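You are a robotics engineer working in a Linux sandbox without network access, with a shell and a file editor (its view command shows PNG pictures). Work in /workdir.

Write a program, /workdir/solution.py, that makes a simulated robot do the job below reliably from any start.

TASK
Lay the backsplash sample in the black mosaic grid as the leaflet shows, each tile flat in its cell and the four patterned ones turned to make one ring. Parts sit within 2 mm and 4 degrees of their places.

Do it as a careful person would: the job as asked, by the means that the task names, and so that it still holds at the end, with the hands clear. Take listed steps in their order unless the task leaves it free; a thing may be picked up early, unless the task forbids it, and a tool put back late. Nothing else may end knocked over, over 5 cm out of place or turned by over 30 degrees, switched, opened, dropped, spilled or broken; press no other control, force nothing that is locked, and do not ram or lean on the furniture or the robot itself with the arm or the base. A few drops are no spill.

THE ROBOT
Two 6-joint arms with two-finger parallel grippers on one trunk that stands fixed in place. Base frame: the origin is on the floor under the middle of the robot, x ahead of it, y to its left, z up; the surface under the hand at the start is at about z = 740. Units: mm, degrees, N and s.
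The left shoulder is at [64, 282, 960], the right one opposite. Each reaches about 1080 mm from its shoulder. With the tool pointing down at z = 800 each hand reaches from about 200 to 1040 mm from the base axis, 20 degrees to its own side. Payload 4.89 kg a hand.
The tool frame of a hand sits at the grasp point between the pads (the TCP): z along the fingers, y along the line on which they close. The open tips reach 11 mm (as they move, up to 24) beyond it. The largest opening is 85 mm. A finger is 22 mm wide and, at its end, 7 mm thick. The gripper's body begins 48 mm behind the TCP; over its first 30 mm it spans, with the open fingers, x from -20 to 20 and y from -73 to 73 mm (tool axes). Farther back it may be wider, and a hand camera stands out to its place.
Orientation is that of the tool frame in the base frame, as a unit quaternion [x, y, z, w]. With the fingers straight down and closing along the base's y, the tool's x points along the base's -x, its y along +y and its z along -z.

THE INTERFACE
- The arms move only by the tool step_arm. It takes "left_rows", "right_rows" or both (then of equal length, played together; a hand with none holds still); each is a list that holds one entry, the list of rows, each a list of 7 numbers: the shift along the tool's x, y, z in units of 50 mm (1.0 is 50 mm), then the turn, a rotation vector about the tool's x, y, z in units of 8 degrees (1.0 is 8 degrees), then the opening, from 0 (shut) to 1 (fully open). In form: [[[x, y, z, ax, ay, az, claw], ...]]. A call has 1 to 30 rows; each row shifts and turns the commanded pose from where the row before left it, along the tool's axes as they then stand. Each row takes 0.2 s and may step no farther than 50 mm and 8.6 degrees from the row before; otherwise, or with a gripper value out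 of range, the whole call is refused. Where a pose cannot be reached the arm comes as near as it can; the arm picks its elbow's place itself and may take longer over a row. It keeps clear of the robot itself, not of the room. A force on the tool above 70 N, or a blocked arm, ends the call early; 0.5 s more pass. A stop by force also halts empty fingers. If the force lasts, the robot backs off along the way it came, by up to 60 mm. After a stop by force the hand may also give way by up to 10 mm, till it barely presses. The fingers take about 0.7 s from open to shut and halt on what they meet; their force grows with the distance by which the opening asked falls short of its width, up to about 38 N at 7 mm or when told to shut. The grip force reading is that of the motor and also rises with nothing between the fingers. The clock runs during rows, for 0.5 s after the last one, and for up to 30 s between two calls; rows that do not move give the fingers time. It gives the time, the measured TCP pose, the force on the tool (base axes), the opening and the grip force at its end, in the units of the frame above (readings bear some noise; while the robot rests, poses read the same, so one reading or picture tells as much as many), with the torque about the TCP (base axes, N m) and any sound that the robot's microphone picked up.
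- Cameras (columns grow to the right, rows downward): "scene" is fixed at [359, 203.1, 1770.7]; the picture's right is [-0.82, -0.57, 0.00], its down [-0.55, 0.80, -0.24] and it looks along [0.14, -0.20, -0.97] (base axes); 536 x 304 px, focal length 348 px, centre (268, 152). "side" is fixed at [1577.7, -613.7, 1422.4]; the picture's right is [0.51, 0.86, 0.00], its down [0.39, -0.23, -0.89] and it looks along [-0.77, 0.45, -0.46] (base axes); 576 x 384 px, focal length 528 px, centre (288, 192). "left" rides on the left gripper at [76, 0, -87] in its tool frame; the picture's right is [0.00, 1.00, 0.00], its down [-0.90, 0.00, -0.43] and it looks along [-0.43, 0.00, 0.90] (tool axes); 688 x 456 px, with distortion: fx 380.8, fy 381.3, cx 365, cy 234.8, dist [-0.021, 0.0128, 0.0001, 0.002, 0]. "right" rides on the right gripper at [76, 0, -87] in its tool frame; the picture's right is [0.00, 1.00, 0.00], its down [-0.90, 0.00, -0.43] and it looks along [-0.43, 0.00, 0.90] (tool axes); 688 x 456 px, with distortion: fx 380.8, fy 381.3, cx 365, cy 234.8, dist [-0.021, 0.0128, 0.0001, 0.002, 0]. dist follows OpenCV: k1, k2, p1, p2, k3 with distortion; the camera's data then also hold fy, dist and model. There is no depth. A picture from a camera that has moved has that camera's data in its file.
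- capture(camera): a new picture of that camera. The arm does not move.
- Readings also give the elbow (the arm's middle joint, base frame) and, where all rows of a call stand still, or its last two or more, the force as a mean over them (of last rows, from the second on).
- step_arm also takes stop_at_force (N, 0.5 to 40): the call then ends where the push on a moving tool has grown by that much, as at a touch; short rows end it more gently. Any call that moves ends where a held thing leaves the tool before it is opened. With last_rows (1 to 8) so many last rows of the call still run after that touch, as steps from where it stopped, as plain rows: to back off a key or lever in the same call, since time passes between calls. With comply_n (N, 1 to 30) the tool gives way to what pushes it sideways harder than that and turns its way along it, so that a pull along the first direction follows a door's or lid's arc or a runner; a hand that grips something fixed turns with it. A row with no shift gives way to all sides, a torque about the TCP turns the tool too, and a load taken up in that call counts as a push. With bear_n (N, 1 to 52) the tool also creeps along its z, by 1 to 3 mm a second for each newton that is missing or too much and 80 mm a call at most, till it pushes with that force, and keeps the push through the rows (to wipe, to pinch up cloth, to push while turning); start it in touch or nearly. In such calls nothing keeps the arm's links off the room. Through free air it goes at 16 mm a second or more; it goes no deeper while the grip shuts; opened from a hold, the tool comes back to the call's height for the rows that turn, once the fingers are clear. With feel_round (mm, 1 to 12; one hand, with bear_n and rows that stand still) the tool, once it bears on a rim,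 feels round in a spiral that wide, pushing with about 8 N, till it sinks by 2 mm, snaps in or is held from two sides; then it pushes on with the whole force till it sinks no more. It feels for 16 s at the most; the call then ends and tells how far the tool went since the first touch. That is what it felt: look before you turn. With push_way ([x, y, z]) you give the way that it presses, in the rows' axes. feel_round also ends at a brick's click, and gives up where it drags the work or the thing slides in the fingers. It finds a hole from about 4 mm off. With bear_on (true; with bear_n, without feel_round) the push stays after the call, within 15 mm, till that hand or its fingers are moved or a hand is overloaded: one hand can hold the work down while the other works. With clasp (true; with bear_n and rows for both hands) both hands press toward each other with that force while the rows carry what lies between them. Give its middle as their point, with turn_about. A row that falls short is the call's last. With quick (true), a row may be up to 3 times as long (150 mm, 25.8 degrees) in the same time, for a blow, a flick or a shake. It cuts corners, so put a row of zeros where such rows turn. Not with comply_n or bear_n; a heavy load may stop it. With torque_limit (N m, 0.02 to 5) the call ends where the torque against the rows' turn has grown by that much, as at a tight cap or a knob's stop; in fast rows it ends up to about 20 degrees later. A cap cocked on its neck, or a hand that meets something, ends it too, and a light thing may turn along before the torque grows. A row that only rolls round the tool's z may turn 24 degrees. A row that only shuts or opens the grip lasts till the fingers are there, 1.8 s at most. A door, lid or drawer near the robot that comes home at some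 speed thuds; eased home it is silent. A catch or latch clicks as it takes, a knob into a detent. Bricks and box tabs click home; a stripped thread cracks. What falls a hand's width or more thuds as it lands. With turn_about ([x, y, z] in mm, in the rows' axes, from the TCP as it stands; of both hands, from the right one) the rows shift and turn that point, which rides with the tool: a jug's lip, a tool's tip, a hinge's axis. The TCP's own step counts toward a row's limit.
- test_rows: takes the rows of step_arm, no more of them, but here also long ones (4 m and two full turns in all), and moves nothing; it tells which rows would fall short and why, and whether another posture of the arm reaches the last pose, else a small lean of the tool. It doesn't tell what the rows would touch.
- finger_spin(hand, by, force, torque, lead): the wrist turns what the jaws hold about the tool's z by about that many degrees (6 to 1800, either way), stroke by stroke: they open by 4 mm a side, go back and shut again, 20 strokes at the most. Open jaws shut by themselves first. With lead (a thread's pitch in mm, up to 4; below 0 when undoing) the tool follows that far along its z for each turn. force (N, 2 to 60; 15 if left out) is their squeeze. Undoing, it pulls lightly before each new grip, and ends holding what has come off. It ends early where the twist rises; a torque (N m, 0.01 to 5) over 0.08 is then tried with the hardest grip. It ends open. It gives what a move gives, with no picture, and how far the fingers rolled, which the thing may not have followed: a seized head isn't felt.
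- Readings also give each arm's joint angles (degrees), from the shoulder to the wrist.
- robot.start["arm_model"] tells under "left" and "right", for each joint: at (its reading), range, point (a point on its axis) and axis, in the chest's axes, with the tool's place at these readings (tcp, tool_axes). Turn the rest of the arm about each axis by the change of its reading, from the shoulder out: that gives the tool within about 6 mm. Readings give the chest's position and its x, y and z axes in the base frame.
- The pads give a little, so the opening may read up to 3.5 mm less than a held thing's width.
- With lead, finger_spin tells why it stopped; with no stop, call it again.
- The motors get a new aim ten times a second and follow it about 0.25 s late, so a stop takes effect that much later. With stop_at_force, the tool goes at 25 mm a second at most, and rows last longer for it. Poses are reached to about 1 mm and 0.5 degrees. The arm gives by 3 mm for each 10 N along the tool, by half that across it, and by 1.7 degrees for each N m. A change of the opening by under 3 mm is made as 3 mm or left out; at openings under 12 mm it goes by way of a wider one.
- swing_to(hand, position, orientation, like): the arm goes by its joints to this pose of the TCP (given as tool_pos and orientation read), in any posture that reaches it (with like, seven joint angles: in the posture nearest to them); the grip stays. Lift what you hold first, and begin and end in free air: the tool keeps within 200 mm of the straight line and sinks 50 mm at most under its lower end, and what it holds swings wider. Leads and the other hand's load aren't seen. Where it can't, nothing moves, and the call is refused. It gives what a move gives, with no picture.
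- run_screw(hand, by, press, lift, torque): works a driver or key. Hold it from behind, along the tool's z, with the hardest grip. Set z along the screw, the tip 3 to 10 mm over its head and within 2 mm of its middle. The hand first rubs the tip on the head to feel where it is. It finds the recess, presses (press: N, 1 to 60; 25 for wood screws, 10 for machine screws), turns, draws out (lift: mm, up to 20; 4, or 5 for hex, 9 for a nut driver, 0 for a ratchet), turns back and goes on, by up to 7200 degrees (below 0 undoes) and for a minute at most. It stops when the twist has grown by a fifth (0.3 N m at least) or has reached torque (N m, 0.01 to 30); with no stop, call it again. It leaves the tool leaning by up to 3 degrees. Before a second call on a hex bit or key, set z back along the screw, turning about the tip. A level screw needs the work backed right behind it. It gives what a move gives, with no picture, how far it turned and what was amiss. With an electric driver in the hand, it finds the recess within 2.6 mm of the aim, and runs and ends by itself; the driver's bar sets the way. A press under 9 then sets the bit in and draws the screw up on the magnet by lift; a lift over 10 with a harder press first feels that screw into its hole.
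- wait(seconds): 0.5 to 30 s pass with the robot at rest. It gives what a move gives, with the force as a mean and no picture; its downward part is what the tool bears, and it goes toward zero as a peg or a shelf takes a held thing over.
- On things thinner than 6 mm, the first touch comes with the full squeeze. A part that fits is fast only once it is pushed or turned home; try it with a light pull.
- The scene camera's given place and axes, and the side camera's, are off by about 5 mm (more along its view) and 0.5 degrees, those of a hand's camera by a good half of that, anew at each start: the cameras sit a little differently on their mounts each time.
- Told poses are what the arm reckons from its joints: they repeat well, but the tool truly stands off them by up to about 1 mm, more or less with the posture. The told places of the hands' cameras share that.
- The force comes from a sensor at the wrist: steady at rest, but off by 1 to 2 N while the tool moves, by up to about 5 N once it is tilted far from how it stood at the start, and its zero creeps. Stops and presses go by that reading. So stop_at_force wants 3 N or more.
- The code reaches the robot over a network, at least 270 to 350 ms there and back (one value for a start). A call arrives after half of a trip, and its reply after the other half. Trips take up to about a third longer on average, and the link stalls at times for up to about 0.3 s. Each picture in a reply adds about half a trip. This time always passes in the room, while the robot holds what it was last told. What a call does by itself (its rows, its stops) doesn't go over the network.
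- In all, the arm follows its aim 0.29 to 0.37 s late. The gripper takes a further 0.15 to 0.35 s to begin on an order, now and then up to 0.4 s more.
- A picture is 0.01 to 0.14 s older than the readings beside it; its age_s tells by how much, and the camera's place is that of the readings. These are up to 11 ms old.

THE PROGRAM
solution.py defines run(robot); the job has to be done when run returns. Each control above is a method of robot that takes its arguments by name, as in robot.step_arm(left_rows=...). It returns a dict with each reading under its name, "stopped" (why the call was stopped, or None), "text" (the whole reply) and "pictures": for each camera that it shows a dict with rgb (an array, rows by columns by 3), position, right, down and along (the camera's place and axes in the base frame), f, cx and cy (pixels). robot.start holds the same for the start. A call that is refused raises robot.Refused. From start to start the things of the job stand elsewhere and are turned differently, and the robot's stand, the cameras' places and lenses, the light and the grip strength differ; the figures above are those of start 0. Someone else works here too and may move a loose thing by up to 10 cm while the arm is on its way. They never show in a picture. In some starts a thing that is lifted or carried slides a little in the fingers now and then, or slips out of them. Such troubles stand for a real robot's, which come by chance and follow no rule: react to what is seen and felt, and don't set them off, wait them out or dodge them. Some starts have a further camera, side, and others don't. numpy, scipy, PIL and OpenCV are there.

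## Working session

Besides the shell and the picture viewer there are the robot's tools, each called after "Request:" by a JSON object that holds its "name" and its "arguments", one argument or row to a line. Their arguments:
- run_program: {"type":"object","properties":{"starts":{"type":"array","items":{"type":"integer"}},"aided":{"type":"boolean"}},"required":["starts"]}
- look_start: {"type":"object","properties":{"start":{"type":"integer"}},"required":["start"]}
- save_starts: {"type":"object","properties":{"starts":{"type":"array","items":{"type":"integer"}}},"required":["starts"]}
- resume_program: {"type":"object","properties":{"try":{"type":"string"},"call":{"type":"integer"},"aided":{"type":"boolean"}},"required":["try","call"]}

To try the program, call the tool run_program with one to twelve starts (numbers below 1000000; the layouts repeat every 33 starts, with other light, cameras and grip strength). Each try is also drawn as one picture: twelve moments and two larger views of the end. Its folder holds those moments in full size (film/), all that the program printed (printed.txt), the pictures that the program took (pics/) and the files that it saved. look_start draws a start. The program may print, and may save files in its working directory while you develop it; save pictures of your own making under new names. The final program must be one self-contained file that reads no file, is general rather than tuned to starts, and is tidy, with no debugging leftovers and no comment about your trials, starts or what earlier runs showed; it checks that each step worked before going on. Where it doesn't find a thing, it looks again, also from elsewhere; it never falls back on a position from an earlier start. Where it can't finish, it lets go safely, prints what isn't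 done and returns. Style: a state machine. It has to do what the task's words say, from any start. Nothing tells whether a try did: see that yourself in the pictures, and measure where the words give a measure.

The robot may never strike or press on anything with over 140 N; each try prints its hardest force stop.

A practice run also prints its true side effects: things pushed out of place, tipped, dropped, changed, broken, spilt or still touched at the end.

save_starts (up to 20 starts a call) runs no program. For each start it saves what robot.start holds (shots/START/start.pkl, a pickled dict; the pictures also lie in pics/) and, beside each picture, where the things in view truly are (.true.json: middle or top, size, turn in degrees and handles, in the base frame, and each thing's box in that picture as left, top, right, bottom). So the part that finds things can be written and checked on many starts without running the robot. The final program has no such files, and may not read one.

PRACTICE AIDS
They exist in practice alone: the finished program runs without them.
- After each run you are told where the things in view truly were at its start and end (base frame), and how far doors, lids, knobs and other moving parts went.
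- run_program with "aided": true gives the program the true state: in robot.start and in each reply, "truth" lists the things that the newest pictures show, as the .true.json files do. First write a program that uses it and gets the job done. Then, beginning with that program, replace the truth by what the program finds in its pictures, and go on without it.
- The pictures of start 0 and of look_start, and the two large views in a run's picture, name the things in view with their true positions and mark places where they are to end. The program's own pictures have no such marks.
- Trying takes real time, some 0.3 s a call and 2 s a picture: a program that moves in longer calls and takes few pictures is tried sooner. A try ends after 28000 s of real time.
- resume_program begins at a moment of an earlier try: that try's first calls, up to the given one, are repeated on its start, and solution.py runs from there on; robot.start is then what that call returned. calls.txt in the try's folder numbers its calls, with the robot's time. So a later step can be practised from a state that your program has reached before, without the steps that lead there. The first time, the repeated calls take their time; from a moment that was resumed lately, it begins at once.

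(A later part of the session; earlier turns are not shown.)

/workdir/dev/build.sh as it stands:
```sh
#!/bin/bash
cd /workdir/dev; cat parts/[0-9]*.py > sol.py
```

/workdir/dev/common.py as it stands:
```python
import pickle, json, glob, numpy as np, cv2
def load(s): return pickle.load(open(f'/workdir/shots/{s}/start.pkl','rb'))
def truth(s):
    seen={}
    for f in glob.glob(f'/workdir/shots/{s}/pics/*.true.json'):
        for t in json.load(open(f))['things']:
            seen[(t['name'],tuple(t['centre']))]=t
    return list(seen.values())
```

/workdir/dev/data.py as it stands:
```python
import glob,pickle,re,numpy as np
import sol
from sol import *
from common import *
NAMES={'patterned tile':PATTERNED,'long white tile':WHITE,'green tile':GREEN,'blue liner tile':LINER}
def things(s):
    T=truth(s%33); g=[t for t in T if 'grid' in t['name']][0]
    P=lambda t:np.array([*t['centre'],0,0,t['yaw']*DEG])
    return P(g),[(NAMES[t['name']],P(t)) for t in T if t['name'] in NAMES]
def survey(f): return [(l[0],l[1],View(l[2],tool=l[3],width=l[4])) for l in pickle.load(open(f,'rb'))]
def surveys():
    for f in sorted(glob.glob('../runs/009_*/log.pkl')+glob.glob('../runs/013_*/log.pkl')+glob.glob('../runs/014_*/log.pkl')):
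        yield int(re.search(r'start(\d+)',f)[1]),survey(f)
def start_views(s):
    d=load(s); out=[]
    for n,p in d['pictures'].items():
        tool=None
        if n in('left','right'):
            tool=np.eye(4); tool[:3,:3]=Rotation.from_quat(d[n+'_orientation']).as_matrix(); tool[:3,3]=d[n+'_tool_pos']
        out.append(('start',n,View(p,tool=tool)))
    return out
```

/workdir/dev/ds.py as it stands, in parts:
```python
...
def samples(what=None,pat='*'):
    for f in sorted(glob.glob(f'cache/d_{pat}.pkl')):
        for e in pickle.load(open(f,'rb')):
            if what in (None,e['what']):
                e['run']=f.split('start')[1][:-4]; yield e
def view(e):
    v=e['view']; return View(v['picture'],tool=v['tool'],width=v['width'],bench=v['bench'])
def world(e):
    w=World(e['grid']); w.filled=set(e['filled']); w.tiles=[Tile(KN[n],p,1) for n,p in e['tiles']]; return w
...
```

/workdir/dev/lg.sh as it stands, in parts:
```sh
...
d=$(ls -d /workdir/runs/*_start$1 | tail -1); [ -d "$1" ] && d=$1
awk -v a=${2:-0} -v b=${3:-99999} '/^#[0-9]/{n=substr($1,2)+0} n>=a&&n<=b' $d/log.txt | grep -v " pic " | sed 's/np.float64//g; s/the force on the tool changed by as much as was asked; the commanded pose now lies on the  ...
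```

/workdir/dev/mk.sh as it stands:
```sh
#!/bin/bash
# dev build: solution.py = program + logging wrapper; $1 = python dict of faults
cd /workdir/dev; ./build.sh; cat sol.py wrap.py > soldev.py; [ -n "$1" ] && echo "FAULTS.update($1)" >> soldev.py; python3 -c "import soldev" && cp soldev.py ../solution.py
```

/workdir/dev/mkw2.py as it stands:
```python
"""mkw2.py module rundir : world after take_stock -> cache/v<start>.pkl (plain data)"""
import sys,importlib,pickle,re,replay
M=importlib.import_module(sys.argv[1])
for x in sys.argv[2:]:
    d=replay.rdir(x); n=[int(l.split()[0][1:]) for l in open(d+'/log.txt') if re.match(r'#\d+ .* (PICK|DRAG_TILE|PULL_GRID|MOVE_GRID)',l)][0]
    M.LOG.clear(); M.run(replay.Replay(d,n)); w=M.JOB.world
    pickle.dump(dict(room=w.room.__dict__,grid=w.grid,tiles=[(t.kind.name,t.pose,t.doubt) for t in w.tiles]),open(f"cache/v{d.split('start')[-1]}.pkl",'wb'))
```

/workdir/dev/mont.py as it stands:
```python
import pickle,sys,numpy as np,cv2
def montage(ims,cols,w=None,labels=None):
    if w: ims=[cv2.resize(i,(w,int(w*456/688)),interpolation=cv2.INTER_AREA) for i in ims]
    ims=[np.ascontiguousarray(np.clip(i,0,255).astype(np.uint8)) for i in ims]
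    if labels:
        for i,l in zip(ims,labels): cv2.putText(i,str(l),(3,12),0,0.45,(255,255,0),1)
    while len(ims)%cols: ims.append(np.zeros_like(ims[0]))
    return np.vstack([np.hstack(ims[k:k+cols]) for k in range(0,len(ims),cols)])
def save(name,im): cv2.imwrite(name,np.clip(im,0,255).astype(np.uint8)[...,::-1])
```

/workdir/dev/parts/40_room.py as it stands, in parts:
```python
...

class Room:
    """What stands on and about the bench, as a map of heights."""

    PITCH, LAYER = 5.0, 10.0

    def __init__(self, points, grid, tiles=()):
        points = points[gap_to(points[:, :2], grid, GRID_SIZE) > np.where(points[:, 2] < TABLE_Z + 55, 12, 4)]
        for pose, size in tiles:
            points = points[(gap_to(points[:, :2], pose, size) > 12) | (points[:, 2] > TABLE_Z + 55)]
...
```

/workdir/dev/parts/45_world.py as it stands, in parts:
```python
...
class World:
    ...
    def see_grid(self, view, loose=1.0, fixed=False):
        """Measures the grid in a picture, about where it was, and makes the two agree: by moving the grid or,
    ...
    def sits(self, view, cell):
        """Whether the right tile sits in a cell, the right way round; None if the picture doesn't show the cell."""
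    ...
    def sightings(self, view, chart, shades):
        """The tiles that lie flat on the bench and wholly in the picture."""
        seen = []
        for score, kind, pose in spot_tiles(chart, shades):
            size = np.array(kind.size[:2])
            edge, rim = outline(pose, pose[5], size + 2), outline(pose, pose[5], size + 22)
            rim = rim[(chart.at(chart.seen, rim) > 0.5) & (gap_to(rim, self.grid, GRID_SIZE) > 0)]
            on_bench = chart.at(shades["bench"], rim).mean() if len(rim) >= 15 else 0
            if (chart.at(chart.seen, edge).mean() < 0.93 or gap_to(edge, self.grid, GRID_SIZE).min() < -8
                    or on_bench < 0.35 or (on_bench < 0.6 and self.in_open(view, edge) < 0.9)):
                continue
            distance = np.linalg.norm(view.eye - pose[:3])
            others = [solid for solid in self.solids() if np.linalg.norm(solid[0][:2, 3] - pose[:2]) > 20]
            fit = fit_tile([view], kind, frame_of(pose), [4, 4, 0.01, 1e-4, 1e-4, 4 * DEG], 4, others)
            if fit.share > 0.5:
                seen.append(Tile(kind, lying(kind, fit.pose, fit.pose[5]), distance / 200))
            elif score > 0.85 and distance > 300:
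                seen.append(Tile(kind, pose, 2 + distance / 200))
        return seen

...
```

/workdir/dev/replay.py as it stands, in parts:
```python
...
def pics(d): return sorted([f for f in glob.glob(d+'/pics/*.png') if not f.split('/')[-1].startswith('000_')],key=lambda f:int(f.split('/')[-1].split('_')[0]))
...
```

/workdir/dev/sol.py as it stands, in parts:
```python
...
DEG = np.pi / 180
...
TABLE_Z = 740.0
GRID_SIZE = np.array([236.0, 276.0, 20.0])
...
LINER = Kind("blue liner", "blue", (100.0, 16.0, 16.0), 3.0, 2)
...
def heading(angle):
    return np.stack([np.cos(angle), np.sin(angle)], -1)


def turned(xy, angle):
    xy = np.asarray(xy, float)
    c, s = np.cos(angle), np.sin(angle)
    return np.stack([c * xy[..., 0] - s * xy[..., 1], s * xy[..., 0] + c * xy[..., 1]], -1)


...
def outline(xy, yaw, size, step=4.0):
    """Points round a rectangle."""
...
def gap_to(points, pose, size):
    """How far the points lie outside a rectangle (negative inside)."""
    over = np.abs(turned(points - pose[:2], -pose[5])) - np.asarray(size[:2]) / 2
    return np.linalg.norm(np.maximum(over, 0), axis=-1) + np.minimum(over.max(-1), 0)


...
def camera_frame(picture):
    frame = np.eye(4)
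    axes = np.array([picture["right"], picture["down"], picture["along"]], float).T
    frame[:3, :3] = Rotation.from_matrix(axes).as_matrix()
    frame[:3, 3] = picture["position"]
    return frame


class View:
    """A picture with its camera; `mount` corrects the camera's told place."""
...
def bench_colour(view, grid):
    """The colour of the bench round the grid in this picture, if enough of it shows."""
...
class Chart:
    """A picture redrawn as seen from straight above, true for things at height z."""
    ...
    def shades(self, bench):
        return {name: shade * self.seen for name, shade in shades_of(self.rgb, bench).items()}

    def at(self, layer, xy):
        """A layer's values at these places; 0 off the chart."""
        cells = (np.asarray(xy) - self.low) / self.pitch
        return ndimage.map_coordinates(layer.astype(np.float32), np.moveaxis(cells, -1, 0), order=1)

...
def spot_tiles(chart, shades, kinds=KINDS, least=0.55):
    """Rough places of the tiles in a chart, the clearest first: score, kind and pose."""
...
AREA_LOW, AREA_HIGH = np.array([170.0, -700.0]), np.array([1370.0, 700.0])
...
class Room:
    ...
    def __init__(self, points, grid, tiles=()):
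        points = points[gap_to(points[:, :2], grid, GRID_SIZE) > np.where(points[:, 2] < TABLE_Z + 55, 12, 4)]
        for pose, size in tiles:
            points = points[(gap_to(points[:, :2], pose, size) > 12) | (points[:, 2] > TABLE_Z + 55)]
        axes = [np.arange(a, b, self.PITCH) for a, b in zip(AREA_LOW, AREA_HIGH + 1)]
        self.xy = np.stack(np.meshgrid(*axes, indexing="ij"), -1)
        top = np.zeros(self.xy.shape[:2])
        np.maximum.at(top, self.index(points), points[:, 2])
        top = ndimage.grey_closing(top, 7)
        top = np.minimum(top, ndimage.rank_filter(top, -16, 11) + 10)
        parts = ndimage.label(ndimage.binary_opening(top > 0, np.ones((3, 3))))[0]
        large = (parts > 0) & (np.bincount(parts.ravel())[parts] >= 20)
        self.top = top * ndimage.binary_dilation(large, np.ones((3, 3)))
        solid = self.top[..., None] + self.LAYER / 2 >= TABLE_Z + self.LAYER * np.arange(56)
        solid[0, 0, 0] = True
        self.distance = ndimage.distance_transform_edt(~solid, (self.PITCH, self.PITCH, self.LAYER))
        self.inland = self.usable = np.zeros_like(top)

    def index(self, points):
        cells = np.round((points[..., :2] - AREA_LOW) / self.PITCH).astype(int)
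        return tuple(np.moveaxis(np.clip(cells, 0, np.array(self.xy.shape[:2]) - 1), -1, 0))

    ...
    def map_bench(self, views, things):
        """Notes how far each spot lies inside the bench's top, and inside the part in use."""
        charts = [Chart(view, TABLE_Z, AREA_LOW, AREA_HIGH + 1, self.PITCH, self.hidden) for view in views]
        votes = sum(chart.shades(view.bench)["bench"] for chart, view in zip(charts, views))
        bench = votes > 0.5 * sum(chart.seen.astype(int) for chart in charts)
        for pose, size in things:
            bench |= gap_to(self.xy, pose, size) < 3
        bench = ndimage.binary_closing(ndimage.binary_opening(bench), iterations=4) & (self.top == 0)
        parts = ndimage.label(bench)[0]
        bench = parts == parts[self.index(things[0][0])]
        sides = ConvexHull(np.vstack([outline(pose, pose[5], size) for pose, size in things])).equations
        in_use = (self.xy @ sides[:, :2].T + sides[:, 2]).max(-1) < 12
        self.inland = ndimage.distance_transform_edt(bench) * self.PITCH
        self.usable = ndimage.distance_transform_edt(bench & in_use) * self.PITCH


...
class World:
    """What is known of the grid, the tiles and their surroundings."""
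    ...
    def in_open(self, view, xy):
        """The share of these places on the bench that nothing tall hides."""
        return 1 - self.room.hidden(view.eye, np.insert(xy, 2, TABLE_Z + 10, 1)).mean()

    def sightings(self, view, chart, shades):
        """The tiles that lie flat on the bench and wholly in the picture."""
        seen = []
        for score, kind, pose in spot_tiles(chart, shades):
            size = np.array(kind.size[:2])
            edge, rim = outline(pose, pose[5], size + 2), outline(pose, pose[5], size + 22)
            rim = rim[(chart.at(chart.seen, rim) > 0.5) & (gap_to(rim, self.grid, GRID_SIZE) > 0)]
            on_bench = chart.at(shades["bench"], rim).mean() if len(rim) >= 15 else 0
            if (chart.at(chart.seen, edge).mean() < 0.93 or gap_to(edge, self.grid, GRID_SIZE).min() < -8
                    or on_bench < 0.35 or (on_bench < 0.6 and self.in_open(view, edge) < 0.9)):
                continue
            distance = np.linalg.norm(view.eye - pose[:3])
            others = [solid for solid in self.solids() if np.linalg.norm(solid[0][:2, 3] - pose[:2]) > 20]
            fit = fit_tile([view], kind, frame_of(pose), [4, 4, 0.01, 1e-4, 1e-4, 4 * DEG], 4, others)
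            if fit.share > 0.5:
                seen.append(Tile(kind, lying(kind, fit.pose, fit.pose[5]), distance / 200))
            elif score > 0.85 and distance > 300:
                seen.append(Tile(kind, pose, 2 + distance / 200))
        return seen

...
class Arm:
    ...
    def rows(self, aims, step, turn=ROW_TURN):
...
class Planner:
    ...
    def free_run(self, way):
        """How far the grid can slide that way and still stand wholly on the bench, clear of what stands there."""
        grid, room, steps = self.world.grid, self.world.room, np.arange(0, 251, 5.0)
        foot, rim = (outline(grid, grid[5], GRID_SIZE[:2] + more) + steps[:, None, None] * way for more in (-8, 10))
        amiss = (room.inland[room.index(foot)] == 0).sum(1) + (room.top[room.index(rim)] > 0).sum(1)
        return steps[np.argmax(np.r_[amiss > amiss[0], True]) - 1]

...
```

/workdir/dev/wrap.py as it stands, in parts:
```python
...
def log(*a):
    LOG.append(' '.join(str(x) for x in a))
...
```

View /workdir/dev/o.png

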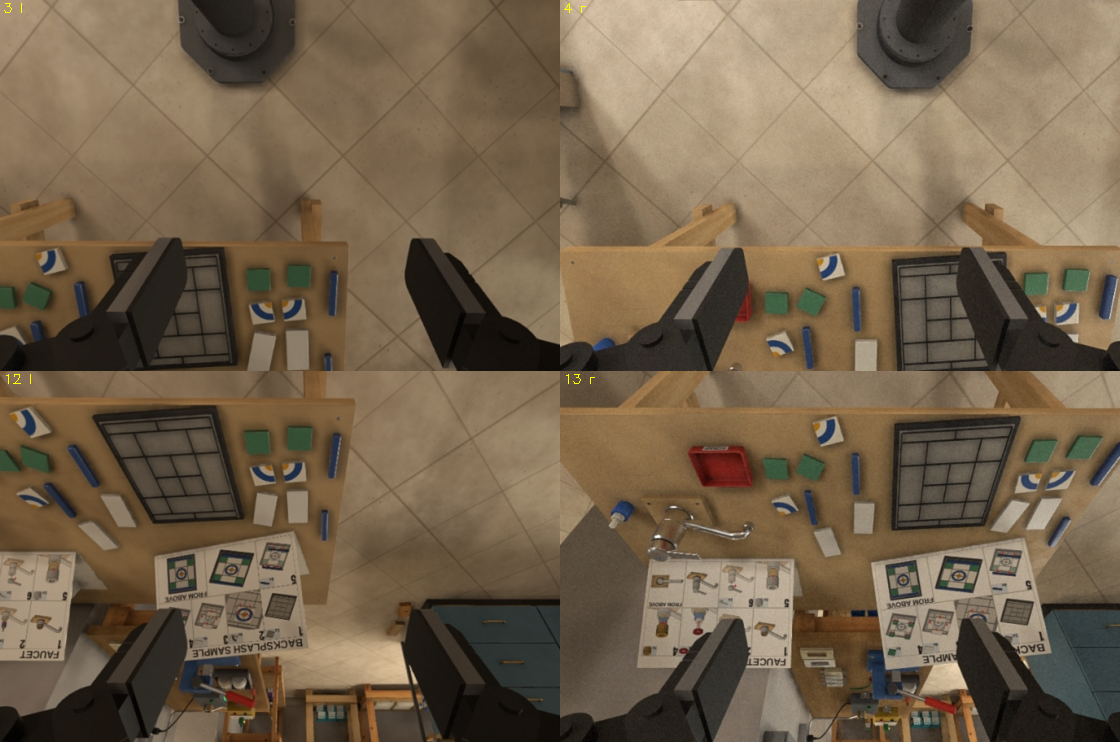

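```bash
cd /workdir/dev; cat > st.py <<'EOF'
"""station views of all logged runs"""
import glob,pickle,re,cv2,numpy as np,os
from data import *
from replay import pics
def stations():
    for s,V in surveys():
        g,T=things(s); W=[v for tag,side,v in V if tag.startswith('high') and tag.endswith(' 0')]
        for tag,side,v in V: v.bench=bench_colour(v if side=='scene' else [u for t_,sd,u in V if sd==side and t_=='high -9 0'][0],g)
        yield s,W,g,T
    for d in sorted(glob.glob('../runs/*_start*')):
        if not os.path.exists(d+'/calls.pkl'): continue
        s=int(d.split('start')[1]); start,calls=pickle.load(open(d+'/calls.pkl','rb')); caps=[c for c in calls if c[0]=='capture']; F=pics(d)
        if len(caps)<12 or caps[0][1]['camera']!='left' or caps[1][1]['camera']!='right': continue
        class R: pass
        r=R(); r.start=start; arms={x:Arm(r,x,dict(start)) for x in ('left','right')}; g,T=things(s); W=[]
        for k in (0,1,6,7):
            side=caps[k][1]['camera']; p={**caps[k][2]['pictures'][side],'rgb':cv2.imread(F[k])[...,::-1].copy()}
            W.append(View(p,tool=camera_frame(p)@np.linalg.inv(arms[side].lens)))
        for k in (0,1):
            c=[bench_colour(v,g) for v in W[k::2]]; c=next((x for x in c if x is not None),None)
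            for v in W[k::2]: v.bench=c
        yield s,W,g,T
EOF
cat > t9.py <<'EOF'
from st import *
from mont import *
import time
def bench_edges(charts, corners):
    slopes=[]
    for chart in charts:
        logs=np.log(chart.rgb+8); light=logs.mean(-1,keepdims=True)
        feat=np.dstack([0.5*light,2*(logs-light)])
        slope=np.stack(np.gradient(cv2.GaussianBlur(feat,(0,0),0.6),axis=(0,1)),-1)
        slopes.append(np.where(ndimage.binary_erosion(chart.seen,iterations=2)[...,None,None],slope,np.nan))
    n=np.isfinite(slopes).sum(0)
    mean=np.nansum(slopes,0)/np.maximum(n,1)
    return mean,n[...,0,0]
ims=[];lab=[]
for s,W,g,T in stations():
    t=time.time()
    charts=[Chart(v,TABLE_Z,AREA_LOW,AREA_HIGH+1,5.0) for v in W]
    mean,n=bench_edges(charts,None)
    mag=np.sqrt((mean**2).sum((-1,-2)))
    rgb=sum(c.rgb*c.seen[...,None] for c in charts)/np.maximum(sum(c.seen.astype(int) for c in charts),1)[...,None]
    ims.append(np.vstack([rgb[::-1,::-1],np.repeat(np.clip(mag/0.12*255,0,255)[::-1,::-1,None],3,-1)]).astype(np.uint8)); lab.append(str(s))
save('o.png',montage(ims[-12:],6,281,lab[-12:]))
EOF
python3 t9.py
```

```text
(no output)
```

View /workdir/dev/o.png

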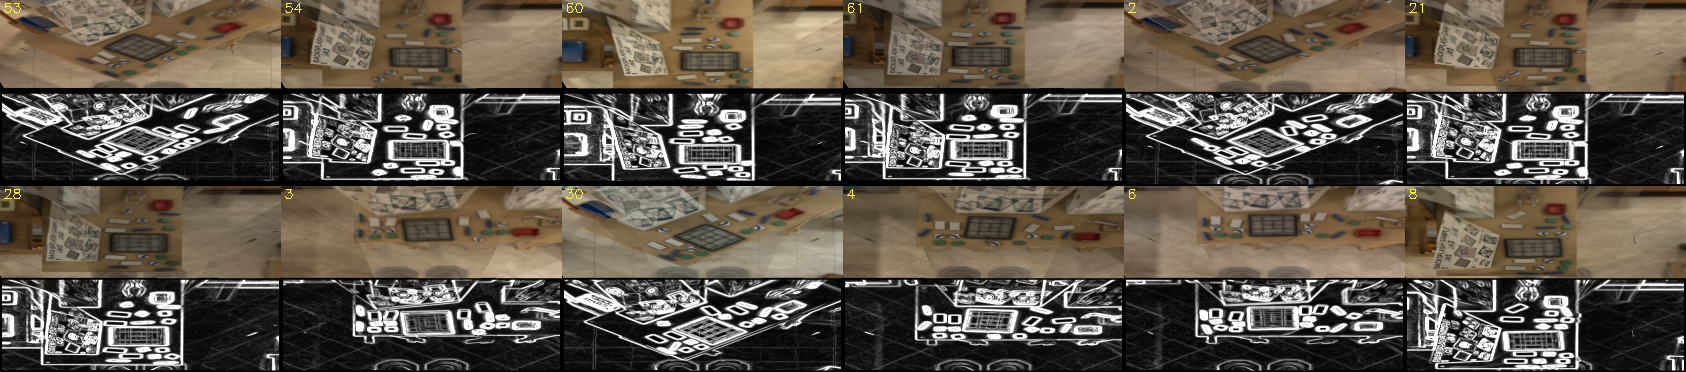

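```bash
cd /workdir/dev; python3 - <<'EOF'
p='parts/40_room.py'; s=open(p).read()
def sub(a,b,cnt=1):
    global s
    assert s.count(a)==cnt,(a,s.count(a)); s=s.replace(a,b)
sub('''class Room:''','''def bench_sides(charts, things):
    """The long straight edges beyond all these points that charts of the bench agree on: normals and offsets."""
    slopes, count = 0, 0
    for chart in charts:
        logs = np.log(cv2.GaussianBlur(chart.rgb, (0, 0), 0.6) + 8)
        seen = ndimage.binary_erosion(chart.seen, iterations=2)[..., None, None]
        slopes += seen * np.stack(np.gradient(2 * logs - 1.5 * logs.mean(-1, keepdims=True), axis=(0, 1)), -1)
        count += seen
    slopes /= np.maximum(count, 1)
    steep = np.linalg.norm(slopes, axis=(2, 3)) > 0.02
    xy, slopes, lines = charts[0].xy[steep], slopes[steep], []
    for normal in heading(np.arange(0, 360, 0.5) * DEG):
        across, along = (np.linalg.norm(slopes @ way, axis=1) for way in (normal, turned(normal, 90 * DEG)))
        start = (things @ normal).max() - 10
        votes = np.histogram(xy @ normal, start + np.arange(0, 400, 2.0),
                             weights=np.tanh(across / 0.1) * (across > 2.5 * along))[0]
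        lengths = ndimage.gaussian_filter1d(votes, 1.5) * charts[0].pitch ** 2 / 2
        lines.append((lengths.max(), normal, start + 2 * lengths.argmax() + 1))
    sides = []
    for length, normal, offset in sorted(lines, key=lambda line: -line[0]):
        if length > 150 and all(normal @ other < 0.5 for other, _ in sides):
            sides.append((normal, offset, length)[:2])
            DEBUG.append(round(length))
    return sides


DEBUG = []


class Room:''')
open(p,'w').write(s)
EOF
./build.sh; cat > t9.py <<'EOF'
from st import *
from mont import *
import time,sol
ims=[];lab=[]
for s,W,g,T in stations():
    t=time.time(); sol.DEBUG.clear()
    charts=[Chart(v,TABLE_Z,AREA_LOW,AREA_HIGH+1,5.0) for v in W]
    pts=np.vstack([outline(g,g[5],GRID_SIZE)]+[outline(q,q[5],k.size) for k,q in T])
    sides=bench_sides(charts,pts)
    rgb=sum(c.rgb*c.seen[...,None] for c in charts)/np.maximum(sum(c.seen.astype(int) for c in charts),1)[...,None]
    for n,o in sides: rgb[np.abs(charts[0].xy@n-o)<2.5]=(255,0,255)
    print(s,[(round(np.arctan2(n[1],n[0])/DEG,1),round(o),round(o-(pts@n).max()),l) for (n,o),l in zip(sides,sol.DEBUG)],f'{time.time()-t:.1f}')
    ims.append(np.clip(rgb[::-1,::-1]*1.3,0,255).astype(np.uint8)); lab.append(str(s))
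ims=ims[-18:]; cv2.imwrite('o.png',np.vstack([np.hstack(ims[k:k+6]) for k in range(0,18,6)])[...,::-1])
EOF
python3 t9.py | sed 's/np.float64//g'
```

```text
33 [((-90.0), 158, 11, 868), ((84.0), 644, 367, 656), ((0.0), 1242, 271, 436)] 4.4
35 [((-135.5), -290, 11, 632), ((135.0), -160, 35, 540), ((39.5), 810, -9, 382)] 4.2
40 [((-90.0), 158, 9, 905), ((80.5), 722, 339, 770), ((0.0), 1227, 253, 462)] 4.1
41 [((-90.0), 157, 21, 765), ((90.0), 548, 329, 749), ((0.0), 1218, 181, 471)] 4.2
44 [((-135.5), -289, 11, 684), ((135.5), -170, 11, 569), ((45.0), 715, 45, 537), ((-24.0), 1014, -1, 261)] 4.0
46 [((-90.0), 153, 5, 890), ((81.5), 705, 331, 731), ((0.0), 1228, 215, 430)] 4.2
49 [((-90.0), 160, 29, 827), ((88.5), 287, 35, 762), ((2.0), 1218, 195, 444), ((180.0), -251, -9, 326)] 4.2
50 [((-90.0), 205, 13, 867), ((89.5), 508, 321, 775), ((180.0), -259, 13, 608), ((0.0), 1257, 197, 481)] 4.1
53 [((-135.0), -287, 15, 726), ((43.0), 745, 45, 668), ((135.0), -160, 19, 584)] 4.0
54 [((-90.0), 195, -9, 907), ((85.5), 605, 337, 692), ((180.0), -258, 21, 667), ((0.0), 1253, 181, 489)] 4.2
60 [((-90.0), 252, 1, 951), ((97.5), 333, 253, 776), ((1.5), 1211, 203, 493), ((172.0), -270, -9, 209)] 4.4
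61 [((-90.5), 201, 15, 872), ((87.5), 508, 293, 854), ((-179.5), -263, 13, 612), ((0.0), 1268, 205, 468)] 4.0
2 [((-135.5), -294, 7, 870), ((135.0), -160, 35, 509), ((38.5), 814, -9, 351)] 4.3
21 [((-90.0), 207, 3, 873), ((86.0), 598, 333, 695), ((180.0), -258, 21, 644), ((0.0), 1263, 191, 501)] 4.3
28 [((90.0), 492, 311, 869), ((-90.5), 201, 15, 863), ((179.5), -260, 17, 637), ((0.0), 1258, 195, 447)] 4.5
3 [((180.0), -642, 3, 674), ((90.0), 338, 21, 427), ((2.0), 1056, 25, 405), ((-83.0), 546, 19, 254)] 3.6
30 [((-135.0), -284, 39, 714), ((40.5), 794, 35, 582), ((135.0), -160, 17, 571), ((-28.0), 1031, 9, 218)] 3.7
4 [((180.0), -583, 13, 789), ((-1.0), 1018, 13, 637), ((90.0), 333, 3, 531), ((-83.5), 537, -1, 267)] 4.0
6 [((-179.5), -628, 43, 625), ((90.0), 338, 27, 522), ((0.0), 1057, 31, 495), ((-90.0), 470, -9, 223)] 3.7
8 [((-90.0), 157, 21, 917), ((90.0), 548, 329, 784), ((180.0), -213, 13, 708), ((2.0), 1217, 177, 454)] 4.2
```

View /workdir/dev/o.png

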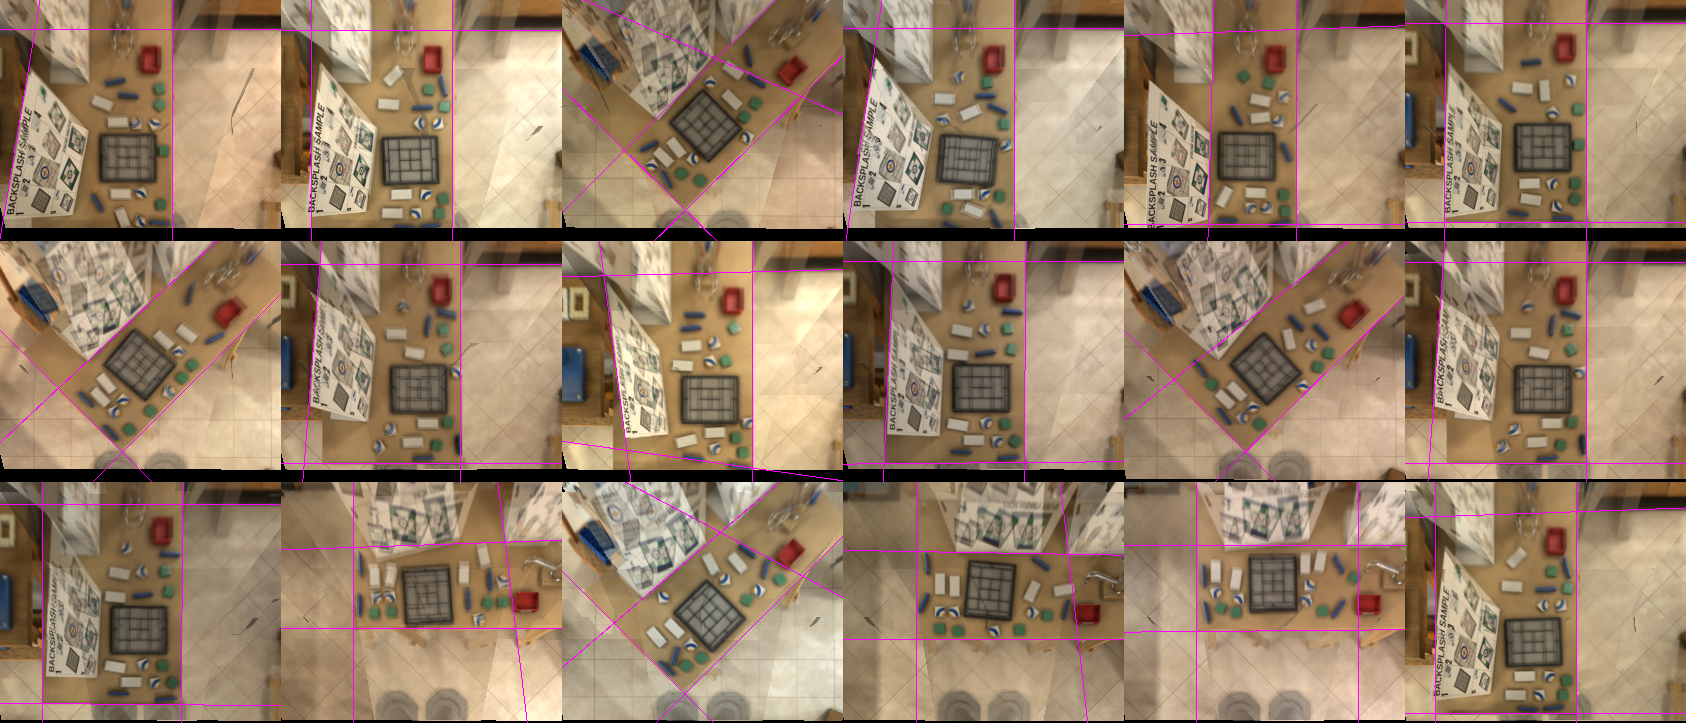

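```bash
cd /workdir/dev; python3 - <<'EOF'
p='parts/40_room.py'; s=open(p).read()
def sub(a,b,cnt=1):
    global s
    assert s.count(a)==cnt,(a,s.count(a)); s=s.replace(a,b)
sub('''        if length > 150 and all(normal @ other < 0.5 for other, _ in sides):
            sides.append((normal, offset, length)[:2])
            DEBUG.append(round(length))
    return sides


DEBUG = []

''','''        if length > 400 and all(normal @ other < 0.5 for other, _ in sides):
            sides.append((normal, offset))
    return sides

''')
sub("        self.inland = self.usable = np.zeros_like(top)\n","        self.inland = self.usable = self.firm = np.zeros_like(top)\n")
sub('''        """Notes how far each spot lies inside the bench's top, and inside the part in use."""''','''        """Notes how far each spot lies inside the bench's top and inside the part in use, and which spots
        surely belong to it although the floor may have the same colour."""''')
sub('''        sides = ConvexHull(np.vstack([outline(pose, pose[5], size) for pose, size in things])).equations
        in_use = (self.xy @ sides[:, :2].T + sides[:, 2]).max(-1) < 12
''','''        rims = np.vstack([outline(pose, pose[5], size) for pose, size in things])
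        hull = ConvexHull(rims).equations
        in_use = (self.xy @ hull[:, :2].T + hull[:, 2]).max(-1) < 12
        self.firm = np.all([bench, *(self.xy @ normal < offset for normal, offset in bench_sides(charts, rims))], 0)
''')
open(p,'w').write(s)
p='parts/60_plan.py'; s=open(p).read()
sub("(room.inland[room.index(foot)] == 0).sum(1)","(~room.firm[room.index(foot)]).sum(1)")
open(p,'w').write(s)
p='parts/45_world.py'; s=open(p).read()
sub('''                    or on_bench < 0.35 or (on_bench < 0.6 and self.in_open(view, edge) < 0.9)):
                continue
''','''                    or on_bench < np.interp(self.in_open(view, edge), [0.3, 0.85, 1], [0.85, 0.6, 0.35])):
                continue
''')
open(p,'w').write(s)
EOF
./build.sh; cat > t10.py <<'EOF'
from st import *
import sol,sys
for s,W,g,T in stations():
    f=[x for x in (f'cache/w{s}.pkl',f'cache/v{s}.pkl') if os.path.exists(x)]
    if not f: continue
    d=pickle.load(open(f[0],'rb'))
    if isinstance(d,dict): room=Room.__new__(Room); room.__dict__.update(d['room'])
    else: room=d.room
    w=World(g); w.room=room; rows=[]
    for v in W:
        chart=w.chart(v,750,1150); shades=chart.shades(v.bench)
        for score,kind,pose in spot_tiles(chart,shades):
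            size=np.array(kind.size[:2]); edge,rim=outline(pose,pose[5],size+2),outline(pose,pose[5],size+22)
            rim=rim[(chart.at(chart.seen,rim)>0.5)&(gap_to(rim,g,GRID_SIZE)>0)]
            on=chart.at(shades['bench'],rim).mean() if len(rim)>=15 else 0
            if chart.at(chart.seen,edge).mean()<0.93 or gap_to(edge,g,GRID_SIZE).min()<-8 or on<0.35: continue
            op=w.in_open(v,edge); real=any(k is kind and np.linalg.norm(q[:2]-pose[:2])<15 for k,q in T)
            if (op<0.9) or (not real and kind is not LINER) or on<0.6: rows.append(f"{'T' if real else 'F'}{kind.name[0]}{pose[:2].astype(int)} s{score:.2f} b{on:.2f} o{op:.2f}{'*' if on<np.interp(op,[0.3,0.85,1],[0.85,0.6,0.35]) else ''}")
    print(s,' | '.join(rows),flush=True)
EOF
python3 t10.py
```

```text
33 Fl[970 350] s0.63 b0.37 o0.62*
35 Fl[820 255] s0.55 b0.57 o0.68* | Fb[1022  537] s0.75 b0.40 o1.00 | Fl[820 255] s0.56 b0.57 o0.68* | Fl[890 152] s0.63 b0.36 o1.00 | Fl[1122  -12] s0.58 b0.49 o0.76* | Fl[822 200] s0.58 b0.58 o1.00
40 Tg[ 610 -115] s0.98 b0.48 o1.00 | Fl[1007  290] s0.56 b0.37 o0.67*
41 Fl[992 480] s0.57 b0.45 o0.00*
44 Fl[880 147] s0.65 b0.36 o1.00 | Fl[1110  -27] s0.60 b0.50 o0.70* | Fl[815 197] s0.57 b0.57 o1.00 | Fl[862 292] s0.57 b0.38 o0.00*
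46 Fl[997 297] s0.59 b0.38 o0.70*
49 Fl[975 392] s0.55 b0.50 o0.57*
50 Fl[992 460] s0.56 b0.46 o0.11* | Fl[1022  307] s0.56 b0.36 o0.79* | Fl[747 255] s0.60 b0.62 o0.61*
53 Fl[1187 -142] s0.64 b0.41 o0.85* | Fl[1167   30] s0.61 b0.38 o0.06* | Fl[1077  -12] s0.61 b0.54 o0.83* | Fl[870 177] s0.60 b0.37 o1.00 | Fl[810 235] s0.57 b0.57 o0.93
54 Tp[ 707 -175] s0.86 b0.47 o1.00 | Tb[ 987 -122] s0.95 b0.45 o1.00 | Tp[ 707 -172] s0.85 b0.59 o1.00 | Fl[905 270] s0.55 b0.50 o0.66*
60 Tp[ 460 -225] s0.84 b0.56 o1.00 | Fl[537 202] s0.58 b0.39 o0.79* | Fl[1002  195] s0.62 b0.37 o0.68*
61 Fl[420 267] s0.55 b0.56 o0.33* | Fl[532 227] s0.62 b0.40 o1.00 | Tb[1007 -145] s0.93 b0.48 o1.00 | Fl[855 292] s0.58 b0.41 o0.15*
3 Fl[1017   97] s0.65 b0.38 o1.00 | Fl[902 232] s0.98 b1.00 o1.00 | Fl[910 152] s0.96 b0.99 o1.00 | Fp[ 872 -402] s0.85 b1.00 o1.00 | Fl[1132 -162] s0.73 b0.55 o0.52* | Fl[1005 -310] s0.72 b1.00 o1.00 | Fl[1265 -142] s0.69 b0.37 o0.00*
30 Fb[990 502] s0.71 b0.51 o1.00 | Fl[835 315] s0.55 b0.57 o0.61* | Fl[885 202] s0.63 b0.36 o1.00 | Fl[1087   10] s0.63 b0.52 o0.87* | Fl[827 262] s0.57 b0.56 o0.94
4 Fb[ 952 -280] s0.94 b0.55 o1.00 | Fl[1032    5] s0.64 b0.35 o1.00 | Fl[1030   87] s0.59 b0.56 o1.00 | Fl[1060 -267] s0.69 b0.53 o0.63* | Fl[1050 -440] s0.69 b0.49 o0.66* | Fl[1150 -270] s0.66 b0.37 o0.00* | Fl[1037   12] s0.63 b0.36 o1.00
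6 Fl[ 957 -270] s0.96 b1.00 o1.00 | Fl[ 945 -195] s0.95 b0.88 o1.00 | Fg[ 715 -280] s0.94 b0.99 o1.00 | Fg[ 875 -432] s0.92 b1.00 o1.00 | Fl[1055   67] s0.64 b0.36 o1.00 | Fl[1042  152] s0.59 b0.56 o1.00 | Fl[1105 -212] s0.55 b0.50 o0.90* | Fl[1125 -202] s0.71 b0.56 o0.72* | Fl[1235 -197] s0.67 b0.38 o0.00* | Fl[1070   70] s0.62 b0.35 o1.00 | Fl[1097 -437] s0.59 b0.52 o0.67*
```

```bash
cd /workdir/dev; python3 - <<'EOF'
p='parts/45_world.py'; s=open(p).read()
def sub(a,b,cnt=1):
    global s
    assert s.count(a)==cnt,(a,s.count(a)); s=s.replace(a,b)
sub('''            if (chart.at(chart.seen, edge).mean() < 0.93 or gap_to(edge, self.grid, GRID_SIZE).min() < -8
                    or on_bench < np.interp(self.in_open(view, edge), [0.3, 0.85, 1], [0.85, 0.6, 0.35])):
                continue
''','''            needed = max(np.interp(self.in_open(view, edge), [0.3, 0.85, 1], [0.85, 0.6, 0.35]), 0.7 * (score < 0.68))
            if on_bench < needed or chart.at(chart.seen, edge).mean() < 0.93 or gap_to(edge, self.grid, GRID_SIZE).min() < -8:
                continue
''')
open(p,'w').write(s)
EOF
cat > t11.py <<'EOF'
from ds import *
import time
bad=0;n=0;t=time.time()
for e in samples('laid'):
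    v=view(e); w=world(e); w.room=None
    fit=w.see_grid(v); ok=w.sits(v,e['cell']); n+=1
    if not ok or not fit: print(e['run'],e['cell'],fit is not None,ok)
print(n,time.time()-t)
EOF
./build.sh; python3 t11.py
```

```text
4 14 True False
6 14 True False
6 13 False True
128 19.55559253692627
```

```bash
cd /workdir/dev; ./mk.sh 'dict(drop=0.15,miss=0.25)'; tail -2 ../solution.py
```

```text
            pickle.dump(({**robot.start, 'pictures': {c: {**p, 'rgb': None} for c, p in robot.start['pictures'].items()}}, REC.calls), open('calls.pkl', 'wb'))
FAULTS.update(dict(drop=0.15,miss=0.25))
```

Request:
{"name": "run_program", "arguments": {
  "starts": [6,21,9],
  "aided": true
}}

```text
start 6: the program ran to its end; ended at 1399 s after 752 calls; force stops 0; side effects: none; picture: runs/016_start6/film.png
truly, at the start (base frame, mm): mosaic grid middle [861.0, -41.0, 750.0], turned -89.0 degrees; patterned tile middle [790.0, 128.0, 745.0], turned -87.0 degrees; long white tile middle [886.0, 141.0, 745.0], turned -8.0 degrees; green tile middle [721.0, 143.0, 745.0], turned -90.0 degrees; blue liner tile middle [719.0, 287.0, 748.0], turned 12.0 degrees; patterned tile middle [778.0, -207.0, 745.0], turned -78.0 degrees; long white tile middle [961.0, -202.0, 745.0], turned -1.0 degrees; green tile middle [893.0, -446.0, 745.0], turned 61.0 degrees; blue liner tile middle [737.0, -366.0, 748.0], turned -33.0 degrees; patterned tile middle [822.0, 241.0, 745.0], turned 18.0 degrees; long white tile middle [922.0, 242.0, 745.0], turned -1.0 degrees; green tile middle [742.0, 218.0, 745.0], turned -114.0 degrees; blue liner tile middle [899.0, 301.0, 748.0], turned 2.0 degrees; patterned tile middle [849.0, -223.0, 745.0], turned 89.0 degrees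; long white tile middle [973.0, -277.0, 745.0], turned -10.0 degrees; green tile middle [728.0, -290.0, 745.0], turned 5.0 degrees
truly, at the end (base frame, mm): mosaic grid middle [860.0, -35.0, 750.0], turned -88.0 degrees; patterned tile middle [835.0, -61.0, 760.0], turned -178.0 degrees; long white tile middle [782.0, -37.0, 760.0], turned -88.0 degrees; green tile middle [780.0, 41.0, 760.0], turned -88.0 degrees; blue liner tile middle [747.0, -90.0, 763.0], turned 91.0 degrees; patterned tile middle [887.0, -60.0, 760.0], turned -88.0 degrees; long white tile middle [862.0, -113.0, 760.0], turned 2.0 degrees; green tile middle [935.0, 46.0, 760.0], turned 92.0 degrees; blue liner tile middle [976.0, -83.0, 763.0], turned -89.0 degrees; patterned tile middle [885.0, -8.0, 760.0], turned 2.0 degrees; long white tile middle [857.0, 43.0, 760.0], turned 2.0 degrees; green tile middle [784.0, -115.0, 760.0], turned -89.0 degrees; blue liner tile middle [744.0, 13.0, 763.0], turned 92.0 degrees; patterned tile middle [833.0, -10.0, 760.0], turned 92.0 degrees; long white tile middle [938.0, -33.0, 760.0], turned 92.0 degrees; green tile middle [940.0, -111.0, 760.0], turned 2.0 degrees
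carry: the patterned tile left the hand
carry: the patterned tile left the hand
carry: the patterned tile left the hand
lay: the right hand did not come to its place
choose: no way to lay a patterned tile
carry: the long white tile left the hand
carry: the blue liner tile left the hand
carry: the blue liner tile left the hand
carry: the blue liner tile left the hand
Done: all tiles are laid.
calls 752 pics 158 t 1399 cpu 257

start 21: the program ran to its end; ended at 855 s after 461 calls; force stops 0; side effects: none; picture: runs/016_start21/film.png
truly, at the start (base frame, mm): mosaic grid middle [628.0, 10.0, 750.0], turned 0.0 degrees; patterned tile middle [344.0, 208.0, 745.0], turned -148.0 degrees; long white tile middle [461.0, -33.0, 745.0], turned -91.0 degrees; green tile middle [467.0, -132.0, 745.0], turned 88.0 degrees; blue liner tile middle [356.0, -188.0, 748.0], turned 3.0 degrees; patterned tile middle [714.0, -177.0, 745.0], turned -81.0 degrees; long white tile middle [808.0, 32.0, 745.0], turned 79.0 degrees; green tile middle [827.0, -129.0, 745.0], turned -59.0 degrees; blue liner tile middle [999.0, -126.0, 748.0], turned 76.0 degrees; patterned tile middle [430.0, 150.0, 745.0], turned -168.0 degrees; long white tile middle [369.0, 41.0, 745.0], turned 93.0 degrees; green tile middle [353.0, -77.0, 745.0], turned -11.0 degrees; blue liner tile middle [290.0, -13.0, 748.0], turned 94.0 degrees; patterned tile middle [1038.0, 87.0, 745.0], turned -36.0 degrees; long white tile middle [905.0, 124.0, 745.0], turned 89.0 degrees; green tile middle [923.0, -112.0, 745.0], turned -173.0 degrees
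truly, at the end (base frame, mm): mosaic grid middle [628.0, 10.0, 750.0], turned 0.0 degrees; patterned tile middle [603.0, -16.0, 760.0], turned 180.0 degrees; long white tile middle [707.0, 10.0, 760.0], turned -90.0 degrees; green tile middle [707.0, 88.0, 760.0], turned 90.0 degrees; blue liner tile middle [680.0, -105.0, 763.0], turned 0.0 degrees; patterned tile middle [654.0, -16.0, 760.0], turned -90.0 degrees; long white tile middle [628.0, 88.0, 760.0], turned 0.0 degrees; green tile middle [550.0, 88.0, 760.0], turned -90.0 degrees; blue liner tile middle [575.0, 125.0, 763.0], turned 180.0 degrees; patterned tile middle [602.0, 35.0, 760.0], turned 90.0 degrees; long white tile middle [550.0, 10.0, 760.0], turned 90.0 degrees; green tile middle [706.0, -68.0, 760.0], turned 0.0 degrees; blue liner tile middle [680.0, 125.0, 763.0], turned -180.0 degrees; patterned tile middle [654.0, 36.0, 760.0], turned 0.0 degrees; long white tile middle [628.0, -68.0, 760.0], turned 0.0 degrees; green tile middle [550.0, -68.0, 760.0], turned 180.0 degrees
Done: all tiles are laid.
calls 461 pics 89 t 855 cpu 112

start 9: the program ran to its end; ended at 1088 s after 586 calls; force stops 0; side effects: none; picture: runs/016_start9/film.png
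truly, at the start (base frame, mm): mosaic grid middle [879.0, -37.0, 750.0], turned -91.0 degrees; patterned tile middle [842.0, 149.0, 745.0], turned 79.0 degrees; long white tile middle [945.0, 159.0, 745.0], turned 3.0 degrees; green tile middle [760.0, 139.0, 745.0], turned -58.0 degrees; blue liner tile middle [720.0, 290.0, 748.0], turned 11.0 degrees; patterned tile middle [819.0, -259.0, 745.0], turned -25.0 degrees; long white tile middle [957.0, -206.0, 745.0], turned -173.0 degrees; green tile middle [740.0, -205.0, 745.0], turned -117.0 degrees; blue liner tile middle [701.0, -58.0, 748.0], turned 73.0 degrees; patterned tile middle [793.0, 227.0, 745.0], turned 0.0 degrees; long white tile middle [898.0, 227.0, 745.0], turned 0.0 degrees; green tile middle [688.0, 230.0, 745.0], turned -86.0 degrees; blue liner tile middle [858.0, 284.0, 748.0], turned 11.0 degrees; patterned tile middle [721.0, -368.0, 745.0], turned -102.0 degrees; long white tile middle [934.0, -418.0, 745.0], turned -23.0 degrees; green tile middle [977.0, -290.0, 745.0], turned -139.0 degrees
truly, at the end (base frame, mm): mosaic grid middle [875.0, -31.0, 750.0], turned -91.0 degrees; patterned tile middle [849.0, -4.0, 760.0], turned 89.0 degrees; long white tile middle [873.0, -108.0, 760.0], turned -1.0 degrees; green tile middle [795.0, -107.0, 760.0], turned -91.0 degrees; blue liner tile middle [760.0, -80.0, 763.0], turned 88.0 degrees; patterned tile middle [900.0, -57.0, 760.0], turned -91.0 degrees; long white tile middle [796.0, -29.0, 760.0], turned -91.0 degrees; green tile middle [951.0, -110.0, 760.0], turned -91.0 degrees; blue liner tile middle [987.0, -84.0, 763.0], turned 89.0 degrees; patterned tile middle [901.0, -5.0, 760.0], turned -1.0 degrees; long white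 tile middle [875.0, 47.0, 760.0], turned -1.0 degrees; green tile middle [797.0, 48.0, 760.0], turned -91.0 degrees; blue liner tile middle [761.0, 23.0, 763.0], turned 90.0 degrees; patterned tile middle [848.0, -56.0, 760.0], turned 179.0 degrees; long white tile middle [952.0, -31.0, 760.0], turned -91.0 degrees; green tile middle [953.0, 47.0, 760.0], turned 179.0 degrees
carry: the blue liner tile left the hand
carry: the blue liner tile left the hand
Done: all tiles are laid.
calls 586 pics 113 t 1088 cpu 142
```

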